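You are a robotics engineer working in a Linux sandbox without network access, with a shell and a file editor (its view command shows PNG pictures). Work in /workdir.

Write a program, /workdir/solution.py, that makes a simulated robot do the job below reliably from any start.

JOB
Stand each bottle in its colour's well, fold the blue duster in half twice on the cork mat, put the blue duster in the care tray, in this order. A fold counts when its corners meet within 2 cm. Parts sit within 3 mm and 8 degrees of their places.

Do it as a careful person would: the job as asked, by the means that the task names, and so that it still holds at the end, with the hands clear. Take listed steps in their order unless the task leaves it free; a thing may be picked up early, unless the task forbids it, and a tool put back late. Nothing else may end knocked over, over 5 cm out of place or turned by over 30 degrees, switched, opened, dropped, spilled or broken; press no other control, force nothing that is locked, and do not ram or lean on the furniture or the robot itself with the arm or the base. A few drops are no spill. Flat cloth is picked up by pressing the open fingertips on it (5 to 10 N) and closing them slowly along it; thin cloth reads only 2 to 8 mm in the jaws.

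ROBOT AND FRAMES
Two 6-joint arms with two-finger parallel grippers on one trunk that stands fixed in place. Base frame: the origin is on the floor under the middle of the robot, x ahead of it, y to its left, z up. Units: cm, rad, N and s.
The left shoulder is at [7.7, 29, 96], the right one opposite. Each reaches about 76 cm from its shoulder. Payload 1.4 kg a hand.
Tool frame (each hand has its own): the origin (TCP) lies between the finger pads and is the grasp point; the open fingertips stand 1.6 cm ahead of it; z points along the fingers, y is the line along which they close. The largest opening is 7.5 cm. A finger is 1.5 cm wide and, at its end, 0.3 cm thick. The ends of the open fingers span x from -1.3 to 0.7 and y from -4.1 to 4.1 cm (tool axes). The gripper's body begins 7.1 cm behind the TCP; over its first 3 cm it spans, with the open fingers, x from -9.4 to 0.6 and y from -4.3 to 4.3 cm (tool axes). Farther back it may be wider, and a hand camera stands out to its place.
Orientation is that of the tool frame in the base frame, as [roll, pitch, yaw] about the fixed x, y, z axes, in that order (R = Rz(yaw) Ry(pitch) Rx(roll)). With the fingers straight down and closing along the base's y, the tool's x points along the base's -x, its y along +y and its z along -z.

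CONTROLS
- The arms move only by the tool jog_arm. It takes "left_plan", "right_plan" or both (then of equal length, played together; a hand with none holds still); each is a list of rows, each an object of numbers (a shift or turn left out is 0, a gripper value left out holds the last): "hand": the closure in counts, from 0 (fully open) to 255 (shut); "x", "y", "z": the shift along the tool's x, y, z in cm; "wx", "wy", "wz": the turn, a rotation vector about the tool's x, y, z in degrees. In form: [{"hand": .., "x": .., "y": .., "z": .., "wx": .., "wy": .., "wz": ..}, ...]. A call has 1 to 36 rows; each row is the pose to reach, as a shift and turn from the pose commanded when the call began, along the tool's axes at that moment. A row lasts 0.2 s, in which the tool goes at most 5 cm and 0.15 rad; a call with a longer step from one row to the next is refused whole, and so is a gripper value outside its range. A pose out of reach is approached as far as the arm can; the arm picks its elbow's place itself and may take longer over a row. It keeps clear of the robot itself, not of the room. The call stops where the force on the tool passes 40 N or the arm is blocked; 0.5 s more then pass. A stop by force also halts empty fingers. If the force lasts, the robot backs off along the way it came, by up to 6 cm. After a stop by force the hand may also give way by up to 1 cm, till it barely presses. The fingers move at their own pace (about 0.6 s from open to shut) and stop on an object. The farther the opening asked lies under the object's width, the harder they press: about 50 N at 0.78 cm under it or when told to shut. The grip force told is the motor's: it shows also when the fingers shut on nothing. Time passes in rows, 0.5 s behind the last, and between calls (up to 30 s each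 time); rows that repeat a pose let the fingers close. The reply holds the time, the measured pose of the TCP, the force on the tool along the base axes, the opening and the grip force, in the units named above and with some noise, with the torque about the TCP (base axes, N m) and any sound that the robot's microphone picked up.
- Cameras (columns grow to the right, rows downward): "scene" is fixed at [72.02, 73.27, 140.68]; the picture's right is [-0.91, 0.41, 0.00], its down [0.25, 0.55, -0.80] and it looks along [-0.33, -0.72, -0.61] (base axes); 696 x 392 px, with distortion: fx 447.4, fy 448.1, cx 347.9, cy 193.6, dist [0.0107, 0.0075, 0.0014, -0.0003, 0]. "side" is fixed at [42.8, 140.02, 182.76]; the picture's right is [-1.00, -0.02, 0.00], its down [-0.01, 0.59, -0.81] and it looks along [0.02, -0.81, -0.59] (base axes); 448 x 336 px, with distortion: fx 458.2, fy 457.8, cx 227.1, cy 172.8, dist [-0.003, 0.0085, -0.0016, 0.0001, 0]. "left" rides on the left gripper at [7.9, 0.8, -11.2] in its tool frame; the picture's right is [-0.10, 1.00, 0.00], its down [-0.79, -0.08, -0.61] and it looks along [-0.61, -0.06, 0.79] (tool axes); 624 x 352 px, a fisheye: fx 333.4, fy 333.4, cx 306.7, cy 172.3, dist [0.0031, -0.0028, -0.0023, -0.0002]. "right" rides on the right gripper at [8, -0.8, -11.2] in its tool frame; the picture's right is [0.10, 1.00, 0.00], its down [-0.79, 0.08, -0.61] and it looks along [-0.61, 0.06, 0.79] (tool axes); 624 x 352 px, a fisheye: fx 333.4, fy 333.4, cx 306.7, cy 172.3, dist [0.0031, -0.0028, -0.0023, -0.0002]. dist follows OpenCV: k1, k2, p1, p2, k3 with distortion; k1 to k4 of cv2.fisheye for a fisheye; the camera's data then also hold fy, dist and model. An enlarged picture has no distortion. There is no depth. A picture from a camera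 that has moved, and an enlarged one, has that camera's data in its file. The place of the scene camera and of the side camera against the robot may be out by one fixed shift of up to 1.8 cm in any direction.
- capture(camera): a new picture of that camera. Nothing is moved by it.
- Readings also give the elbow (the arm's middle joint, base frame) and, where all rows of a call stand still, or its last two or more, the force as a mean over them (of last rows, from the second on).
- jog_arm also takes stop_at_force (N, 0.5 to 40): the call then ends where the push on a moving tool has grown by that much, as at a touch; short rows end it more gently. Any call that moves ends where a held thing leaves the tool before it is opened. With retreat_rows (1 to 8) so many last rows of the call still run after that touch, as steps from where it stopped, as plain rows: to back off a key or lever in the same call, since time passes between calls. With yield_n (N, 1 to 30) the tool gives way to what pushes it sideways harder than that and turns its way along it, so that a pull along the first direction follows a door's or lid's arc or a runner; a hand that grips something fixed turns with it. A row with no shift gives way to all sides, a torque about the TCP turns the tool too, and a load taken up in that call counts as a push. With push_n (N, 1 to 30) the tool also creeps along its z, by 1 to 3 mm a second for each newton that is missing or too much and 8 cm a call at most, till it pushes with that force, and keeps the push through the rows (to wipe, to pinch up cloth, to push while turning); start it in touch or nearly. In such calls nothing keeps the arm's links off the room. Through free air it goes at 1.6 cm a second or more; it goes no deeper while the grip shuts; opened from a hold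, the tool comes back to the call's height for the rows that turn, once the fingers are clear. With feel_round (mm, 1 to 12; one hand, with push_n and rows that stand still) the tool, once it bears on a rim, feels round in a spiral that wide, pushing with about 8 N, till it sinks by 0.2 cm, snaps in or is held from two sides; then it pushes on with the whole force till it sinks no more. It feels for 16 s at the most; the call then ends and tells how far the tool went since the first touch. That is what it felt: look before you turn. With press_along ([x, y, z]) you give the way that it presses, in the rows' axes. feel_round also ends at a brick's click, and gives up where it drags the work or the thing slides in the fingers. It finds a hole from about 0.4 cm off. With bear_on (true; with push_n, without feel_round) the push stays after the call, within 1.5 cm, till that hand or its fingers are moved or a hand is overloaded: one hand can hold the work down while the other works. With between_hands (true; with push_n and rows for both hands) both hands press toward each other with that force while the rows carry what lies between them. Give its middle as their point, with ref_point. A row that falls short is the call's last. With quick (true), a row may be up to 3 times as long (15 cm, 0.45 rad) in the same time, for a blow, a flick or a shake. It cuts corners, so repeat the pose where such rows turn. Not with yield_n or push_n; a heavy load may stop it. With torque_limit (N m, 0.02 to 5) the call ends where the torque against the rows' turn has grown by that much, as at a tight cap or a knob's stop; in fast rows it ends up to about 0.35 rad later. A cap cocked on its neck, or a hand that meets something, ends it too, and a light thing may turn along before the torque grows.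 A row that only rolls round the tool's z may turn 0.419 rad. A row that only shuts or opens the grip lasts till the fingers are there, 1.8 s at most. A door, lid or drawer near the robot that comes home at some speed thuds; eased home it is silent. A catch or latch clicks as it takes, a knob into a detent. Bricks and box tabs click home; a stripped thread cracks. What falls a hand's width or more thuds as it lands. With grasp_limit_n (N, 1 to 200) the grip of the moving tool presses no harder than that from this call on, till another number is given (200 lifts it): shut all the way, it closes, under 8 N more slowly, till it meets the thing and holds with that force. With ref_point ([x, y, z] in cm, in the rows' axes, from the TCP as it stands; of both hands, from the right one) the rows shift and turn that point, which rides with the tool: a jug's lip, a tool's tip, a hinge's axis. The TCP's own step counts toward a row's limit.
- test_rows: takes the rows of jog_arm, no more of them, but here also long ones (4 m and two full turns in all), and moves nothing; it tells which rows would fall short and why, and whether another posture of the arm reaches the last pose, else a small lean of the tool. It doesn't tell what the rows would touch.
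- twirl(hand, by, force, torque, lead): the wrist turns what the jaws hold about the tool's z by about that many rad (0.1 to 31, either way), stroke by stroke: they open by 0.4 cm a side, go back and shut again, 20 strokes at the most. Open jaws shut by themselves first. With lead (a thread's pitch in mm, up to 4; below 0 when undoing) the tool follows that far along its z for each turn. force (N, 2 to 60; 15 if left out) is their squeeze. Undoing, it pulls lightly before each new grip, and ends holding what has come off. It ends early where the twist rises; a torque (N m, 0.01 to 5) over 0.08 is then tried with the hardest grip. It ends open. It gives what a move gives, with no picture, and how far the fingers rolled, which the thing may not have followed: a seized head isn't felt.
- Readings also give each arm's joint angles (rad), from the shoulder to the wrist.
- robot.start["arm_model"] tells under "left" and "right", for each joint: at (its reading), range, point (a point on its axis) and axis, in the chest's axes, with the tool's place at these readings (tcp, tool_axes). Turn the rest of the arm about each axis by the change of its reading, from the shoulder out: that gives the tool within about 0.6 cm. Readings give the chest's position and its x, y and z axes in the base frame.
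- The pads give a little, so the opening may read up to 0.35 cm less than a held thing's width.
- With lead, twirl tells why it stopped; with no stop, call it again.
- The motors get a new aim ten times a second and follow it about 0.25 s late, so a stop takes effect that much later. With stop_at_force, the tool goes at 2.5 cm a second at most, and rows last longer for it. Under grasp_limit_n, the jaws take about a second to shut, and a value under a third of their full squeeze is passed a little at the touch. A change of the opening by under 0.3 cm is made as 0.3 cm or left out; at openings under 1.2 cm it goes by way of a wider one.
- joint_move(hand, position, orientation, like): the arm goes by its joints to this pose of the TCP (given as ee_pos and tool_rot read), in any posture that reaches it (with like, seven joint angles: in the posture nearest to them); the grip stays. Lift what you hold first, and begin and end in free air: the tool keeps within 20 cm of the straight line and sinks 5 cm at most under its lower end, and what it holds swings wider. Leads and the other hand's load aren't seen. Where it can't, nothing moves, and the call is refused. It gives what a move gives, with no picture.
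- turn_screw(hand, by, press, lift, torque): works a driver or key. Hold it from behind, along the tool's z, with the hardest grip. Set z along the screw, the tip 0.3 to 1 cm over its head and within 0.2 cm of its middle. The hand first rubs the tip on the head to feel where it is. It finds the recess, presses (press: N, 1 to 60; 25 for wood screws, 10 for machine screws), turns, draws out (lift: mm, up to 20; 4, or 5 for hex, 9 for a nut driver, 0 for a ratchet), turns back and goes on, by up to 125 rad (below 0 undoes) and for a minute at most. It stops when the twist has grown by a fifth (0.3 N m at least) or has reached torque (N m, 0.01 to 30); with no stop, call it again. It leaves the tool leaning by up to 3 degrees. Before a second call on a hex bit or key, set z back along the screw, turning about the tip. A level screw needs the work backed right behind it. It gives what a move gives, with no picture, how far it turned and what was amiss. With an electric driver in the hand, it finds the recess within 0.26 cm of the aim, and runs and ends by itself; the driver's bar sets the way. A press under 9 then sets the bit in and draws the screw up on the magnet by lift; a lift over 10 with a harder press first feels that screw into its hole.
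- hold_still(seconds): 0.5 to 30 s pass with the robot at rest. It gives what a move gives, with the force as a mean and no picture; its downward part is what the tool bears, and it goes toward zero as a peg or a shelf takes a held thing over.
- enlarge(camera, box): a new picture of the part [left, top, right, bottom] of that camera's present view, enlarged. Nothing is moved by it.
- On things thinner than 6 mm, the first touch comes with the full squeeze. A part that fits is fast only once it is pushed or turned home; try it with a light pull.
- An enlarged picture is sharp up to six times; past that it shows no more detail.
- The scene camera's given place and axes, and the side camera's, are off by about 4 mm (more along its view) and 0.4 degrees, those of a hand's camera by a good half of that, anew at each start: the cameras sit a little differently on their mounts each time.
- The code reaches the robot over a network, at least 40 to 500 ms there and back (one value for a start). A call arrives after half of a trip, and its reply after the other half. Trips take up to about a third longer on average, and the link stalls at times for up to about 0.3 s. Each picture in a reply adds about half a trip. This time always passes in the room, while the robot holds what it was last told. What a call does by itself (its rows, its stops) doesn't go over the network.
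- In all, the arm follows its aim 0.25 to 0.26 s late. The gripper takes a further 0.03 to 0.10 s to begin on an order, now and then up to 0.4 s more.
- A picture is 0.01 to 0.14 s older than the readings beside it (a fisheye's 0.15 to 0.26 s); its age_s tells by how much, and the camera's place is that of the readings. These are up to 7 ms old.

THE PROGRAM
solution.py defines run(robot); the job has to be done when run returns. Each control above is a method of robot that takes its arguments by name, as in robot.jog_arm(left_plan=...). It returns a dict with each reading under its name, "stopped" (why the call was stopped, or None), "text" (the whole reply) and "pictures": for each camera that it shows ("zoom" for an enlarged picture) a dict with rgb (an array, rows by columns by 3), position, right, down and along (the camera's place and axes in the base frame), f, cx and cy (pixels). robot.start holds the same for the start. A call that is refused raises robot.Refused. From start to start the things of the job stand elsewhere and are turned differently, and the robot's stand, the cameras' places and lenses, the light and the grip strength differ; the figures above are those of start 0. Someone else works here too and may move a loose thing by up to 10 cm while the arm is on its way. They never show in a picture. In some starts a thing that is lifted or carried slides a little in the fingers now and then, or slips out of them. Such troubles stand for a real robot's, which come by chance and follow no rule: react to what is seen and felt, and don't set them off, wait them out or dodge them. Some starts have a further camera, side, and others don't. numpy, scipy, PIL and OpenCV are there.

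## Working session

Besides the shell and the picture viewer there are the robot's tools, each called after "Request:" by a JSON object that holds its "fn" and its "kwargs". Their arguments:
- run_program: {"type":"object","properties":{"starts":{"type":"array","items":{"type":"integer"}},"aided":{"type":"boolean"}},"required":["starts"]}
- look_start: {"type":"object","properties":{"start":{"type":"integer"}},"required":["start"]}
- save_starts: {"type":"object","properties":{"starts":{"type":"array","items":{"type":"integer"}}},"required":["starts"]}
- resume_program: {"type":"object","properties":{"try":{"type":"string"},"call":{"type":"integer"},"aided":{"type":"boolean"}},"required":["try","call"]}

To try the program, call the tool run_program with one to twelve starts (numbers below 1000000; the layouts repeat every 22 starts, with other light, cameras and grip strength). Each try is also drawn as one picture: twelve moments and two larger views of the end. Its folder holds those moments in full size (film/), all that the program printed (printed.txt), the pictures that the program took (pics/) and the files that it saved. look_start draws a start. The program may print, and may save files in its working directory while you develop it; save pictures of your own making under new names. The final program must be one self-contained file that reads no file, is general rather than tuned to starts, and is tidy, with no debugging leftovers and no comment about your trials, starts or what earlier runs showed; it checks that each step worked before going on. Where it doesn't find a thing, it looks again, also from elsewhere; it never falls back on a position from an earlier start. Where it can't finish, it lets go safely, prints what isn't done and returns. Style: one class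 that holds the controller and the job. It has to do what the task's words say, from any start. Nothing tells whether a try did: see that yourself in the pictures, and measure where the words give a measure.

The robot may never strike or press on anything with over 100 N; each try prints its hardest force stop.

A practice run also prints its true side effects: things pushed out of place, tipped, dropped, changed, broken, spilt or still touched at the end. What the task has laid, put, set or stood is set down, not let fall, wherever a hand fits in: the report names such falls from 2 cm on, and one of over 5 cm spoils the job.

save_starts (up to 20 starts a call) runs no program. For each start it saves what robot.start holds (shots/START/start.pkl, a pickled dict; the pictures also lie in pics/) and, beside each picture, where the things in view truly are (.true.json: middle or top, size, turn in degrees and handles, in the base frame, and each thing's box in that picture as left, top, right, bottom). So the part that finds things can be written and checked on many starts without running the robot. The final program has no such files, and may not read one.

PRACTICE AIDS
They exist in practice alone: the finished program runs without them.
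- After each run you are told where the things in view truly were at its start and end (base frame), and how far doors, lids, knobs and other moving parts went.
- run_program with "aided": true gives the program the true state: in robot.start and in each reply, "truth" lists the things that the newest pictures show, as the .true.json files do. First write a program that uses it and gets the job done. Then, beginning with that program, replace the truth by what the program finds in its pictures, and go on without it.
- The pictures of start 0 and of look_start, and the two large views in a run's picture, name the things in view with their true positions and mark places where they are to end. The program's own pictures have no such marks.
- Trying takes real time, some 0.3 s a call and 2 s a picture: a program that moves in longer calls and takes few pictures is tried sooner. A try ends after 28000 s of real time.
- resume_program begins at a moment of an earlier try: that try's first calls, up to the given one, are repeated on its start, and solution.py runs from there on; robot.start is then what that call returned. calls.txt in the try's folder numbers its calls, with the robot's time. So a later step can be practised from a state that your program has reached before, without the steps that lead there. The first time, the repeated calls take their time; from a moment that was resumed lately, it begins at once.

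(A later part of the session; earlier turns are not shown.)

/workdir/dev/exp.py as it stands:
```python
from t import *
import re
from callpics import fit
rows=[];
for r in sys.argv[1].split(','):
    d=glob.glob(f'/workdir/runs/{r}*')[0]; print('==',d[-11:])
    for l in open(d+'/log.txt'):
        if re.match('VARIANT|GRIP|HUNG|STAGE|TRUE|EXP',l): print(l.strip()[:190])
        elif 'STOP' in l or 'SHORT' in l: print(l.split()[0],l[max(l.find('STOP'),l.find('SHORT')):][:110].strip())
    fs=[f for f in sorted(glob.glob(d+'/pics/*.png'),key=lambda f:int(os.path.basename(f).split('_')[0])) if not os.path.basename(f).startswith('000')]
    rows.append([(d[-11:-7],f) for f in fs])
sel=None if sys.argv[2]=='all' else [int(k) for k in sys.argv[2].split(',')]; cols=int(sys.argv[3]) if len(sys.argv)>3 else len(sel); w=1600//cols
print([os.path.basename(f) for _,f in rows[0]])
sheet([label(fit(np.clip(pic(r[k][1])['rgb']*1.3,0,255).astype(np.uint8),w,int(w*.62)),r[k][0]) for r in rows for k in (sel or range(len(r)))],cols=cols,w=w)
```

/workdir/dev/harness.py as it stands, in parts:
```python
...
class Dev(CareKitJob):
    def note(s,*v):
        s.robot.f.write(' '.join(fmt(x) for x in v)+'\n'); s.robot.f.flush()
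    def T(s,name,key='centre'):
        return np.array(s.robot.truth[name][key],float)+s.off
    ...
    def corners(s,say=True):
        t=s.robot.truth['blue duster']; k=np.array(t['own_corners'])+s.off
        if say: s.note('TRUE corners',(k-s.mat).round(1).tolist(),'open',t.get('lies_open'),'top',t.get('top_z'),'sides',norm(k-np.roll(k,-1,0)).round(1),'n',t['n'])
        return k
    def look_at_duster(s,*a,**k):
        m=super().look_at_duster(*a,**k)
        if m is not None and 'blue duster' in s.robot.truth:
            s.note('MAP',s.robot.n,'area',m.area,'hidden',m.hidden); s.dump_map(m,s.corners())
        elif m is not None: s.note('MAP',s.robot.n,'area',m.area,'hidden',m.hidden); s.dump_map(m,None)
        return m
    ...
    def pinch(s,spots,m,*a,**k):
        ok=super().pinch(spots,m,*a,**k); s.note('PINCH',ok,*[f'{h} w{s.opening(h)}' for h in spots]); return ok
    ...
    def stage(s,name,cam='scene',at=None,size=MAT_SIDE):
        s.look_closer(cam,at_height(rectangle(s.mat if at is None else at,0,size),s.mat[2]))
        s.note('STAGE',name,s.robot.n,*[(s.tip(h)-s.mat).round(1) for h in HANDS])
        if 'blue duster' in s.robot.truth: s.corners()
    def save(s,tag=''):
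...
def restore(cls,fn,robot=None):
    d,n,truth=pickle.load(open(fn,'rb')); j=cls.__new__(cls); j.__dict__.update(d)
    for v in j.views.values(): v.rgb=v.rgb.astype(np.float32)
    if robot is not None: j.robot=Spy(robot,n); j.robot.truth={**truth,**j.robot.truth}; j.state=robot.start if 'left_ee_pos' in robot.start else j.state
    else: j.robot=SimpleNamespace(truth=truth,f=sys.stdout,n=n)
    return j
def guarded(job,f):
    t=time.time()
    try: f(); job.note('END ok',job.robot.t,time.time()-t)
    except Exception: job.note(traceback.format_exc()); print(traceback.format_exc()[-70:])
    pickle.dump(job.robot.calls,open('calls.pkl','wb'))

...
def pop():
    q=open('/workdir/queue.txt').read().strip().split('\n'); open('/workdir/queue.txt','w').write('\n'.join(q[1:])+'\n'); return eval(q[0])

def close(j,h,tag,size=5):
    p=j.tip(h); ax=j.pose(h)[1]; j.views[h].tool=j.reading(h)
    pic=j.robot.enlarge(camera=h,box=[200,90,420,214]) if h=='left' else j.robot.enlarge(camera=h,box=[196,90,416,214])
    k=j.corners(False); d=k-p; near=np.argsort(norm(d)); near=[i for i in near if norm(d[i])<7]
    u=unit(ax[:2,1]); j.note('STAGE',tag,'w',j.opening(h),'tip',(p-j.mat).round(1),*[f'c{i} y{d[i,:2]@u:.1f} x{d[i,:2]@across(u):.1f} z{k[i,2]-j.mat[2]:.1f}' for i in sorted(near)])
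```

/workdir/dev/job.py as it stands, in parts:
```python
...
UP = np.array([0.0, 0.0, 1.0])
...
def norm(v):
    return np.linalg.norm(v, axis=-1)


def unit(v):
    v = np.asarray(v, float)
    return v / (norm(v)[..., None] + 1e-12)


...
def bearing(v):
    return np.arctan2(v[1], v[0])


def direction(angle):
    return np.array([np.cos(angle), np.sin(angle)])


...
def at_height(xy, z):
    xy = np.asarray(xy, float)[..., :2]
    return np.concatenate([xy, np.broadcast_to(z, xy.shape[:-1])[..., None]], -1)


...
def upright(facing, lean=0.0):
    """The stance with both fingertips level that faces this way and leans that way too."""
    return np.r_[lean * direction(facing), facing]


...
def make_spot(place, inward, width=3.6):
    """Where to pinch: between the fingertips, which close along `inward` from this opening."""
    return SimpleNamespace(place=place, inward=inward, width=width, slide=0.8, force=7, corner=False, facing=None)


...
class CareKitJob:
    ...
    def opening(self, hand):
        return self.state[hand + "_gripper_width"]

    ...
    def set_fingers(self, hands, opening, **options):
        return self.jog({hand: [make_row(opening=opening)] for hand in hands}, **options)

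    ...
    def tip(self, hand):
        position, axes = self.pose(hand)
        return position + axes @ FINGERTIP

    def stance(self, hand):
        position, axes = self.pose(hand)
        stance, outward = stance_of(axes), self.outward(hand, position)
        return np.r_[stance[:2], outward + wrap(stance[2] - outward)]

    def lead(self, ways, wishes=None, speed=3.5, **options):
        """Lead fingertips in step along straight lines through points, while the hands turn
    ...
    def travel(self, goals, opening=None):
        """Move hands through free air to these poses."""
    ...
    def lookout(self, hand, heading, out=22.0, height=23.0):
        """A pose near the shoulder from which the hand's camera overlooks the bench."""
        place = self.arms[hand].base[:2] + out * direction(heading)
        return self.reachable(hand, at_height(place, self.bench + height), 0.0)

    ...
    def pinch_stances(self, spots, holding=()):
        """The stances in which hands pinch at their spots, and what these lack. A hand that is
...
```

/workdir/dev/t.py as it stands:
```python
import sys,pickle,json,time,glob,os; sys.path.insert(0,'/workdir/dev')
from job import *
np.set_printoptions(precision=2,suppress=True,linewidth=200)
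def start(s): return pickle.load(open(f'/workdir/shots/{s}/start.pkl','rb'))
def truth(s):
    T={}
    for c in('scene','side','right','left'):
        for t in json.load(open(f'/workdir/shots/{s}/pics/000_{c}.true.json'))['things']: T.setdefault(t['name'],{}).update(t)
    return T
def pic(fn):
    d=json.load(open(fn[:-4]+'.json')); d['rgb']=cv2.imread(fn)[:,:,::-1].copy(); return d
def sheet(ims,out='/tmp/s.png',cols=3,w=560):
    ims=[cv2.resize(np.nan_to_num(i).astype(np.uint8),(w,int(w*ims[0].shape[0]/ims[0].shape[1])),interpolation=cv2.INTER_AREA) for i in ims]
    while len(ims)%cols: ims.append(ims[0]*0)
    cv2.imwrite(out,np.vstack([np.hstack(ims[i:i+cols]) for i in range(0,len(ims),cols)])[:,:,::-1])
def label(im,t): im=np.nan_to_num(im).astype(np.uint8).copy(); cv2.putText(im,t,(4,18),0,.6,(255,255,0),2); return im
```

```bash
cd /workdir/dev; python3 exp.py 049 3,4,5,6,7,8 3; grep "tip off\|pressed\|lifted" ../runs/049*/log.txt
```

```text
== /049_start4
VARIANT {ck: 046_start4/ck208.pkl, n: 208, kind: ridge, w: 6, a: 1.00, H: 6, y1: 8, way: ((0, 6), (-5, 4), (-6.50, 2.20))}
TRUE corners ((-18.80, 7.40, 0.50), (-18.80, 7.50, 1.50), (-18.20, 6.30, 0.20), (-18.70, 6.20, 0.10)) open 0.28 top 76.50 sides [1.  1.9 0.5 1.3] n 211
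STAGE held w 0.67 tip [-10.   -4.3   0.8]
GRIP held 0.67 [ 5. 40. 82.] outline ((-19.30, 5.90), (-15.60, -5.40), (-6.10, -6.10), (-6.10, 9.20)) EXP 1.80 1.22
STAGE up 220 [-29.5  10.5  21.4] [-10.3 -14.9   5.1]
TRUE corners ((-18.80, -6.30, 0.70), (-18.20, -5.30, 1.50), (-17.50, -6.40, 0.20), (-18.00, -6.30, 0.10)) open 0.22 top 81.20 sides [1.4 1.8 0.5 1. ] n 220
GRIP up 0.65 [ 5. 19. 82.] outline ((-18.80, -5.80), (-16.20, -16.80), (-6.70, -16.80), (-5.30, -2.20)) EXP 1.84 1.30
STAGE over 222 [-29.5  10.5  21.4] [ -8.8 -34.3   6.1]
TRUE corners ((-18.30, -26.70, 0.40), (-17.80, -25.80, 1.20), (-17.00, -27.10, 0.10), (-17.50, -27.30, -0.20)) open 0.21 top 82.40 sides [1.3 1.9 0.6 1.2] n 222
GRIP over 0.65 [ 0.  1. 90.] outline ((-18.30, -26.30), (-15.30, -35.40), (-4.80, -35.70), (-5.40, -21.30)) EXP 2.07 1.53
STAGE down 224 [-29.5  10.5  21.4] [ -8.9 -49.    2.7]
TRUE corners ((-18.50, -40.00, 0.80), (-18.10, -38.80, 1.70), (-17.40, -40.80, 0.60), (-17.70, -41.10, 0.40)) open 0.24 top 78.90 sides [1.6 2.4 0.5 1.4] n 224
GRIP down 0.65 [ 1. -0. 90.] outline ((-18.60, -39.40), (-14.60, -51.30), (-4.90, -50.20), (-5.60, -34.60)) EXP 2.67 2.33
STAGE done 227 [-29.5  10.5  21.4] [ -9.1 -49.2  10.2]
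TRUE corners ((-18.60, -39.50, 0.80), (-18.20, -38.40, 1.70), (-17.50, -40.50, 0.60), (-17.80, -40.80, 0.40)) open 0.27 top 77.50 sides [1.5 2.5 0.5 1.6] n 227
GRIP done 6.00 [-1. -1. 90.] outline ((-18.60, -39.00), (-14.60, -52.70), (-3.10, -50.60), (-5.30, -34.70)) EXP 2.76 2.43
STAGE done 228 [-29.5  10.5  21.4] [ -9.1 -49.2  10.2]
TRUE corners ((-18.60, -39.50, 0.80), (-18.20, -38.40, 1.70), (-17.50, -40.50, 0.60), (-17.80, -40.80, 0.40)) open 0.27 top 77.50 sides [1.5 2.5 0.5 1.6] n 228
['252_zoom.png', '254_zoom.png', '255_zoom.png', '263_zoom.png', '265_zoom.png', '267_zoom.png', '269_zoom.png', '272_zoom.png', '273_zoom.png']
tip off right [0.17 0.11 1.03] [0.1  0.68 1.42]
pressed right [3.29 1.4  0.5 ]
lifted 0.67 [3.44 1.27 0.76]
```

View /tmp/s.png

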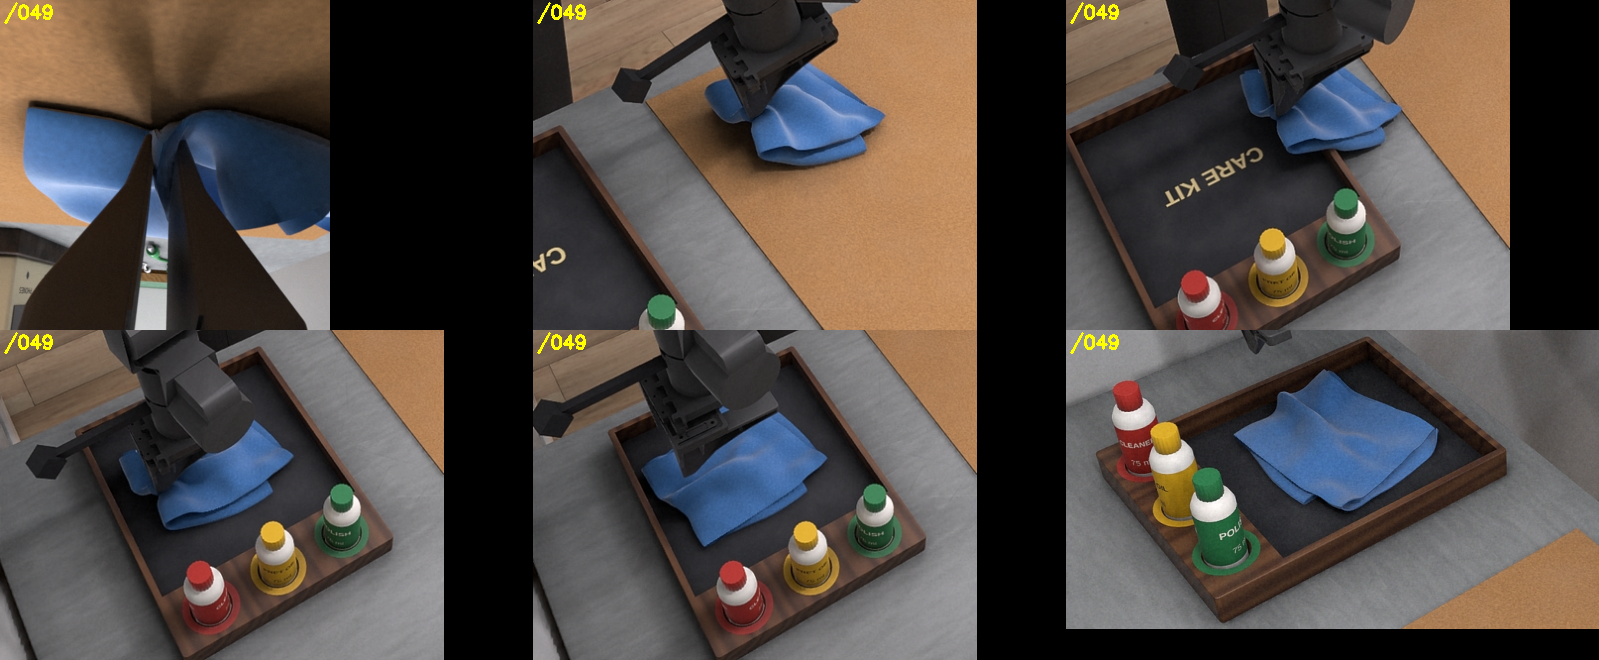

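```bash
cd /workdir; cat > solution.py <<'E'
import sys; sys.path.insert(0,'/workdir/dev')
from harness import *
def run(robot):
    v=pop(); j=restore(Dev,'/workdir/runs/'+v['ck'],robot); j.robot.n=v['n']; j.note('VARIANT',v); z0=j.mat[2]
    def G(tag,h):
        t=j.robot.truth['blue duster']; k=j.corners(False)
        j.note('GRIP',tag,j.opening(h),np.degrees(j.stance(h)).round(),'outline',(np.array(t['corners'])+j.off-j.mat).round(1)[:,:2].tolist(),'EXP',norm(k[:,None]-k).max(),norm((k[:,None]-k)[...,:2]).max())
    def take(h,m):
        k=j.corners(False); C=k[:,:2].mean(0); u=unit(j.T('blue duster')[:2]-C); w=v['w']
        sp=make_spot(C+(v['a']-w/2)*u,u,w); sp.slide=1
        st=j.pinch_stances({h:sp})[0]; st[h][:2]+=v['tilt']*u
        j.pinch_stances=lambda *a: (st,0)
        j.pinch({h:sp},m,lift=1.5); del j.pinch_stances; close(j,h,'held'); G('held',h); return u
    def f():
        j.travel({'right':j.lookout('right',0.1)})
        m=j.look_at_duster(()); j.shift_seen=lambda *a: np.zeros(2)
        h='left'; u=take(h,m); U=at_height(u,0); p=at_height(j.tip(h),z0); f0=j.stance(h)[2]
        j.lead({h:[p+2*U+8*UP,p+8*U+17*UP,p+9*U+22*UP]}); j.stage('up','side',at=j.tip(h)-[0,8,0],size=36); G('up',h)
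        u2=direction(bearing(u)+v['turn']); U=at_height(u2,0); p=j.mat+[-16,-13,0]; st={h:upright(f0+v['turn'])}
        j.lead({h:[p+20*U+21*UP]},st); j.lead({h:[p+15*U+16*UP,p+5*U+5*UP,p+2*UP]},st,speed=2.5); j.stage('down','side',at=p+9*U,size=30); G('down',h)
        j.set_fingers([h],2.5); j.lead({h:[p-4*U+2.4*UP,p-4*U+8*UP]},st); j.travel({'left':j.lookout('left',0.1)}); j.stage('done',at=p+9*U,size=30); G('done',h); j.save()
    guarded(j,f)
E
cat > queue.txt <<'E'
dict(ck='046_start4/ck208.pkl',n=208,w=6.5,a=4.5,tilt=0.1,turn=1.0)
E
```

```text
(no output)
```

Request:
{"fn": "resume_program", "kwargs": {"try": "046_start4", "call": 208, "aided": true}}

```text
start 4: the program ran to its end; ended at 403 s after 19 calls; force stops 0; side effects: none; picture: runs/050_start4/film.png
truly, at the start (base frame, cm): polish bottle middle [37.4, -1.9, 79.4], turned 148.0 degrees; fret oil bottle middle [57.1, -3.9, 79.4], turned -33.0 degrees; cleaner bottle middle [44.4, -4.2, 79.4], turned -89.0 degrees; blue duster middle [61.3, 23.6, 76.3], its own corners [[66.2, 26.1, 74.7], [57.7, 30.4, 74.4], [67.0, 19.7, 77.0], [62.8, 12.9, 74.4]], 22% lying open; cork mat top [58.0, 22.5, 74.3], turned -90.0 degrees; care tray top [49.0, -20.0, 74.6], turned -90.0 degrees; care tray middle [52.0, -20.0, 75.5], turned -90.0 degrees; red plug middle [47.0, 54.2, 74.6], turned 90.0 degrees; yellow plug middle [42.2, 55.2, 74.6], turned 90.0 degrees
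truly, at the end (base frame, cm): polish bottle middle [63.6, -12.6, 80.0], turned 122.0 degrees; fret oil bottle middle [63.6, -20.0, 80.0], turned -14.0 degrees; cleaner bottle middle [63.6, -27.4, 80.0], turned -120.0 degrees; blue duster middle [48.8, 10.0, 75.4], its own corners [[38.7, 9.1, 74.9], [39.1, 9.8, 75.1], [39.8, 8.6, 74.8], [50.2, 11.8, 74.4]], 25% lying open; cork mat top [58.0, 22.5, 74.3], turned -90.0 degrees; care tray top [49.0, -20.0, 74.6], turned -90.0 degrees; yellow plug middle [42.2, 55.2, 74.6], turned 90.0 degrees; care tray middle [52.0, -20.0, 75.5], turned -90.0 degrees; red plug middle [47.0, 54.2, 74.6], turned 90.0 degrees; green plug middle [51.8, 57.6, 74.6], turned 90.0 degrees; white plug middle [56.6, 55.0, 74.6], turned 90.0 degrees
```

```bash
cd /workdir/dev; python3 exp.py 050 3,4,5,6 4; grep "tip off\|pressed\|lifted" ../runs/050*/log.txt
```

```text
== /050_start4
VARIANT {ck: 046_start4/ck208.pkl, n: 208, w: 6.50, a: 4.50, tilt: 0.10, turn: 1.00}
TRUE corners ((-18.80, 7.40, 0.50), (-18.80, 7.50, 1.50), (-18.20, 6.30, 0.20), (-18.70, 6.20, 0.10)) open 0.28 top 76.50 sides [1.  1.9 0.5 1.3] n 211
STAGE held w 0.60 tip [-15.2   4.    2.1] c0 y0.5 x0.2 z2.9 c1 y0.5 x-0.6 z3.2 c2 y0.3 x-0.1 z3.2 c3 y2.3 x0.4 z1.1
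GRIP held 0.60 [ 4. -4. 51.] outline ((-18.20, 4.50), (-17.90, -6.90), (-3.20, -5.60), (-6.00, 9.90)) EXP 2.97 2.10
STAGE up 220 [-8.2 -1.6 22.1] [-29.6 -49.6  21.2]
TRUE corners ((-8.60, -1.40, 22.90), (-7.90, -1.20, 23.20), (-8.40, -1.50, 23.10), (-15.30, 4.60, 1.30)) open 0.14 top 98.80 sides [ 0.8  0.6 23.7 23.4] n 220
GRIP up 0.38 [ 9. -0. 17.] outline ((-16.50, 2.50), (-6.00, -8.80), (-0.80, 3.60), (-15.30, 4.60)) EXP 23.83 9.40
STAGE down 223 [-15.6 -13.3   2.2] [-29.6 -49.6  21.2]
TRUE corners ((-15.80, -13.30, 3.10), (-15.80, -12.40, 3.20), (-15.70, -13.00, 3.30), (-7.80, -10.70, 0.10)) open 0.23 top 79.10 sides [0.9 0.6 8.8 8.9] n 223
GRIP down 0.38 [-4. -8. 89.] outline ((-16.80, -9.10), (-15.90, -17.70), (0.10, -15.70), (-1.50, -4.80)) EXP 8.93 8.41
STAGE done 227 [-29.2  10.   20.9] [-29.6 -49.6  21.2]
TRUE corners ((-19.30, -13.40, 0.60), (-18.90, -12.70, 0.80), (-18.20, -13.90, 0.50), (-7.80, -10.70, 0.10)) open 0.25 top 77.40 sides [ 0.8  1.4 10.9 11.8] n 227
GRIP done 2.47 [ 0. -0.  6.] outline ((-16.80, -8.90), (-16.50, -18.00), (0.20, -15.70), (-1.70, -4.60)) EXP 11.82 11.81
['252_zoom.png', '254_zoom.png', '255_zoom.png', '262_zoom.png', '265_zoom.png', '268_zoom.png', '272_zoom.png']
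tip off left [-0.14 -0.01  0.81] [ 0.07 -0.07  0.89]
pressed left [-0.05  0.37  0.07]
lifted 0.60 [-0.12  0.01  2.08]
```

View /tmp/s.png

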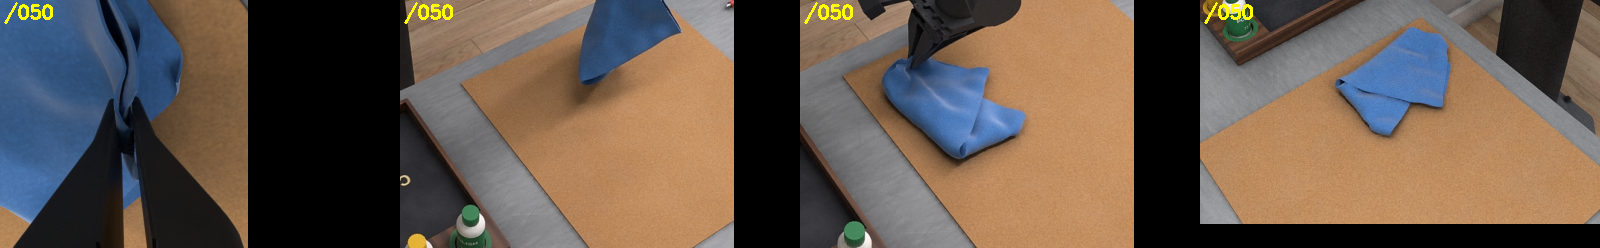

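```bash
cd /workdir/runs; for r in 02[1-9] 03[0-7]; do :; done; for d in 02[1-9]_start4 03[0-7]_start4; do echo "== $d $(grep -h VARIANT $d/log.txt | sed 's/.*n: 1[0-9]*,//' | cut -c1-130)"; grep -h "make_spot" $d/solution.py | cut -c1-170 | head -2; grep -h -m2 "GRIP\|PINCH" $d/log.txt | cut -c1-90; grep -h TRUE $d/log.txt | tail -1 | sed 's/.*sides/sides/'; done 2>/dev/null | awk '!s[$0]++'
```

```text
== 021_start4 VARIANT {ck: 018_start4/ck153.pkl, u: (0, 1), a: (1.00, 2.20), w: 3.20, hd: (0, 0)}
            sp=make_spot(inner-u*v['w']/2,u,v['w']); sp.slide=v.get('slide',1); sp.force=v.get('f',7); sp.heading=bearing(e)+np.radians(hd); spots[h]=sp
PINCH True left w0.22 right w0.0
GRIP left w0.22 corner2 d0.2 right w0.0 corner1 d3.5
sides [ 7.3 19.7 18.3  7.2] n 178
== 022_start4  u: (0, 1), a: (4, 3.30), w: 4.60, hd: 0}
        sp=make_spot(inner-u*v['w']/2,u,v['w']); sp.slide=v.get('slide',1); sp.force=v.get('f',7); sp.heading=bearing(e)+np.radians(v['hd'])
PINCH True left w0.29
sides [1.4 3.2 5.3 6.1] n 201
== 023_start4  u: (1, 1), a: (2.60, 2.60), w: 5.20, hd: 45}
PINCH True left w0.26
sides [0.6 3.6 1.7 4.4] n 201
== 024_start4  u: (0, 1), a: (7, 3.30), w: 4.60, hd: 0}
sides [1.1 3.  2.  3.8] n 201
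== 025_start4  dir: -1, a: (6.50, 3.30), w: 4.60, z: 2.50, lean: 0.90, flick: 4}
        sp=make_spot(inner-n*v['w']/2,n,v['w']); sp.slide=v.get('slide',1); sp.force=v.get('f',7); sp.heading=bearing(e)
PINCH True left w0.31
sides [3.5 2.7 0.6 5.9] n 193
== 026_start4  dir: 1, a: (6.50, 3.30), w: 4.60, z: 5, lean: 0, flick: 5}
sides [1.2 6.4 4.6 9.5] n 193
== 027_start4  dir: 1, a: (6.50, 2.40), w: 3.80, z: 4, lean: 0.40, flick: 5}
PINCH True left w0.19
sides [ 1.4  6.4 16.7 16. ] n 193
== 028_start4  dir: 1, u: (1, 1), a: (2.40, 2.40), w: 5, z: 1.80, zf: 1.20, flick: 6}
        sp=make_spot(inner-u*v['w']/2,u,v['w']); sp.slide=v.get('slide',1); sp.force=v.get('f',7); sp.heading=bearing(e)+hd
PINCH True left w0.22
sides [0.5 2.2 4.8 4.4] n 196
== 029_start4  dir: 1, u: (0, 1), a: (1.30, 3.20), w: 4.60, z: 1.80, zf: 1.20, flick: 6}
PINCH True left w0.79
sides [0.3 2.7 2.6 2.9] n 196
== 030_start4  dir: 1, u: (1, 1), a: (2.40, 2.40), w: 5, z: 2.50, zf: 1.20, flick: 6, dr: 1.50, bow: 3, hi: 1.05}
sides [0.8 5.1 4.6 4. ] n 196
== 031_start4  a: (2, 3.20), w: 4.60, z: 1.80, lean: 0.85}
        sp=make_spot(L+a*e+d*n-n*v['w']/2,n,v['w']); sp.slide=1; sp.heading=be
        spots={'right':make_spot(L+a*e+d*n-u*2.5,u,5),'left':make_spot(L+(W-a)*e+d*n-u2*2.5,u2,5)}
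PINCH True left w0.58
sides [0.5 4.8 2.9 2.8] n 191
== 032_start4  two: 1, a: (2.30, 2.30), z: 1.80, lean: 0.70, roll: 1.57, lroll: 0}
PINCH True right w0.17 left w0.24
sides [ 1.4  9.6 22.4 18.8] n 195
== 033_start4  a: (2.30, 2.30), lean: 0.60, b: 1.80}
        spots={'left':make_spot(R+a*e+d*n-u*2.5,u,5),'right':make_spot(R+(W-a)*e+d*n-u2*2.5,u2,5)}
    ok=super().pinch(spots,m); s.note('PINCH',ok,*[f'{h} w{s.opening(h)}' for h in spots])
== 034_start4  kind: V, a: 2.30, b: 1.80, lean: 0.75, lh: -20}
        sr=make_spot(R+a*e+a*n-u*2.5,u,5); sl=make_spot(R+W*e+3*n-u2*2.3,u2,4.6); sr.slide=sl.slide=1
GRIP gap 3.22
GRIP 0.22 0.29
sides [1.4 2.1 5.9 3.8] n 210
== 035_start4  kind: D, a: 2.30, b: 1.80, lean: 0.75, lh: -20}
sides [8.1 5.1 0.4 5. ] n 206
== 036_start4  a: 2.30, lean: 0.50}
        spots={'right':make_spot(L+a*(e+n)-u*2.5,u,5),'left':make_spot(L+W*e+2.8*n-u2*2.5,u2,5)}
PINCH True right w0.19 left w0.19
sides [ 1.4  4.8 16.  19.4] n 205
== 037_start4  a: 2.30, b: 1.80, lh: -15, span: 10.80}
PINCH True right w0.29
sides [2.5 4.2 5.7 1.7] n 211
```

```bash
cd /workdir; grep -h "^seen" runs/01[68]*/log.txt | awk '{print $2,$3,$4,$5,$6,$7,$8}' | tr -d '[]' | awk '{printf "%s %s,%s q%s; ", substr($1,1,1),$2,$3,$4}' | cut -c1-2200; echo; cat dev/maps.py; ls runs/01[68]*/map*.pkl | wc -l; grep -h -B3 "robot's body" runs/018_start13/log.txt | cut -c1-220 | head
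```

```text
l 0.,0.2 q0.57; r -0.8,0.4 q0.97; l 0.6,0.2 q0.87; l 0.,0. q0.99; r 0.4,0.2 q0.90; l 0.2,0.6 q0.92; r 0.,0.6 q0.96; l 0.,0.6 q0.96; r -0.2,0.8 q0.97; l 0.,0.2 q0.98; r 0.,-0.2 q0.99; l 0.4,0.4 q0.87; r -1.,0.8 q0.91; l 0.8,0.8 q0.89; r 0.2,0.2 q0.97; l -0.2,0.8 q0.90; l -0.2,-0.2 q0.99; l -0.2,-0.2 q0.98; r 0.4,0. q0.94; l 0.6,0.6 q0.90; l 0.8,0. q0.64; r 0.6,-0.2 q0.93; l 0.8,0. q0.80; l 0.,0. q0.99; r 0.2,-0.2 q0.97; l 0.4,0.6 q0.94; r 0.2,0. q0.99; l 0.2,0.2 q0.99; l -0.2,0. q0.99; r 0.4,-0.6 q0.97; l 0.8,0.4 q0.73; r 0.,-0.2 q1.00; l 1.,0. q0.86; l 0.,0. q0.99; r 1.,0.4 q0.88; r -0.2,0. q0.99; l 0.2,-0.4 q0.97; r 0.,0. q0.98; l 0.2,0.4 q0.96; r 0.2,0. q0.98; l 0.,0.4 q0.97; l 0.4,0.4 q0.71; r 0.,0.2 q0.98; l 0.8,1. q0.95; l -1.2,-1.2 q-0.12; l 0.4,0.2 q0.95; r 0.2,-0.4 q0.98; l -0.8,0.6 q0.88; r 1.,0.4 q0.89; l 0.6,1. q0.81; l 1.,0.8 q0.95; r 0.8,0.8 q0.97; l 1.2,0.6 q0.94; l 0.,0.2 q0.96; r 0.2,0.2 q0.96; l 0.2,0. q0.97; r 0.2,0.2 q0.99; l 0.4,0.2 q0.95; r 0.2,0.2 q0.96; l 0.,0. q0.99; l 0.2,0.2 q0.73; r 0.4,0. q1.00; l 0.2,0.4 q0.99; r 0.2,0. q0.98; r 0.4,0.4 q0.99; l 0.,0. q0.99; l 0.8,-0.2 q0.98; r 0.,0.2 q0.82; r 0.6,-0.4 q0.80; l 0.2,0.2 q0.98; l 0.2,0.2 q0.99; r 0.4,0.2 q0.97; l 0.2,0.4 q0.96; r 1.,-0.2 q0.98; l 0.,0.2 q0.98; r 0.6,0.6 q0.94; l 0.2,0.4 q0.95; r 0.,0.6 q0.96; r 0.6,0. q0.91; l 0.2,0.4 q0.80; l 0.4,0. q0.88; r 0.,0.2 q0.93; r 0.4,0.4 q0.96; l 0.,0. q0.98; r 0.,0.2 q0.91; l -0.4,0. q0.97; r 0.,0.2 q0.94; l -0.6,0. q0.96; r 0.,0. q0.96; l -0.8,0. q0.91; r 0.2,0.2 q0.99; l -0.6,0. q0.95; r 1.2,0. q0.72; l 1.,0.6 q0.74; l 0.6,0.2 q0.80; r 0.2,-0.2 q1.00; l 0.4,0.2 q0.95; r 0.2,0. q0.99; l 0.,0. q0.99; r 0.2,0. q0.99; l 0.4,0.2 q0.97; r 0.,1. q0.95; l 0.4,0.2 q0.97; r 0.,0.2 q0.98; l 0.2,0.6 q0.98; r 0.,0. q0.98; r 0.4,0.6 q0.89; l -0.2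,0.8 q0.97; l 0.8,-0.4 q0.83; r 0.,0. q1.00; l 0.4,0.4 q0.92; r 0.,0.2 q0.97; l 0.,0. q0.00; r 0.8,0.4 q0.85; l 0.2,0. q0.99; r 0.8,0.2 q0.97; r 1.2,-0.2 q0.87; l 0.2,0.2 q0.97; l 0.4,0.2 q0.97; r 0.,0.4 q1.00; l 1.2,1.2 q0.62; r 1.2,-0.2 q0.91; l 0.6,0. q0.94; r 0.6,-0.2 q0.98; r 0.4,-1.2 q0.97; l 0.,-0.2 q0.99; r 1.,-0.8 q0.99; l -0.4,-0.4 q0.97; r 0.8,-0.4 q0.97; l -0.6,-0.2 q0.93; r 0.8,-0.2 q0.96; l -0.2,

from t import *
def load_map(f):
    d=pickle.load(open(f,'rb')); n=d['shape'][0]*d['shape'][1]
    for k in('mask','unseen'): d[k]=np.unpackbits(d[k])[:n].reshape(d['shape']).astype(bool)
    d['tops']=[cv2.imdecode(t,1) for t in d['tops']]; d['grid']=plane_grid(d['mat'],34,.2); d['file']=f; return d
def px(d,p): return tuple(int(round(a)) for a in (np.asarray(p)[:2]-d['mat'][:2]+34)*10)
def show(im,crop=90): return np.ascontiguousarray(im[crop:-crop,crop:-crop].transpose(1,0,2)[::-1,::-1])
def draw(d,k=0,outline=True,extra=None,crop=90):
    im=np.clip(d['tops'][k]*1.35,0,255).astype(np.uint8)
    if outline:
        for c in cv2.findContours(d['mask'].astype(np.uint8),cv2.RETR_EXTERNAL,cv2.CHAIN_APPROX_NONE)[0]: cv2.polylines(im,[c*2],True,(255,255,255),1)
    if d['corners'] is not None:
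        for p,col in zip(d['corners'],((255,0,0),(0,255,0),(255,255,0),(255,0,255))): cv2.circle(im,px(d,p),4,col,-1)
    for h,p in d.get('spots',{}).items():
        cv2.line(im,px(d,p['place']-p['inward']*p['width']/2),px(d,p['place']+p['inward']*p['width']/2),(0,0,0) if h=='left' else (255,128,0),3)
    if extra: extra(d,im)
    return label(show(im,crop),d['file'].split('/')[-2].split('_')[1].replace('start','s')+' '+d['file'][-7:-4]+' '+str((d['truth'] or {}).get('lies_open','')))
if __name__=='__main__':
    fs=sorted(sum([glob.glob(f'/workdir/runs/{p}*/map*.pkl') for p in sys.argv[1].split(',')],[])); cols=int(sys.argv[2]); ks=[int(k) for k in (sys.argv[3] if len(sys.argv)>3 else '0').split(',')]
    sheet([draw(d,k,outline=len(sys.argv)<5) for d in map(load_map,fs) for k in ks],cols=cols,w=min(500,1600//cols))
107
```

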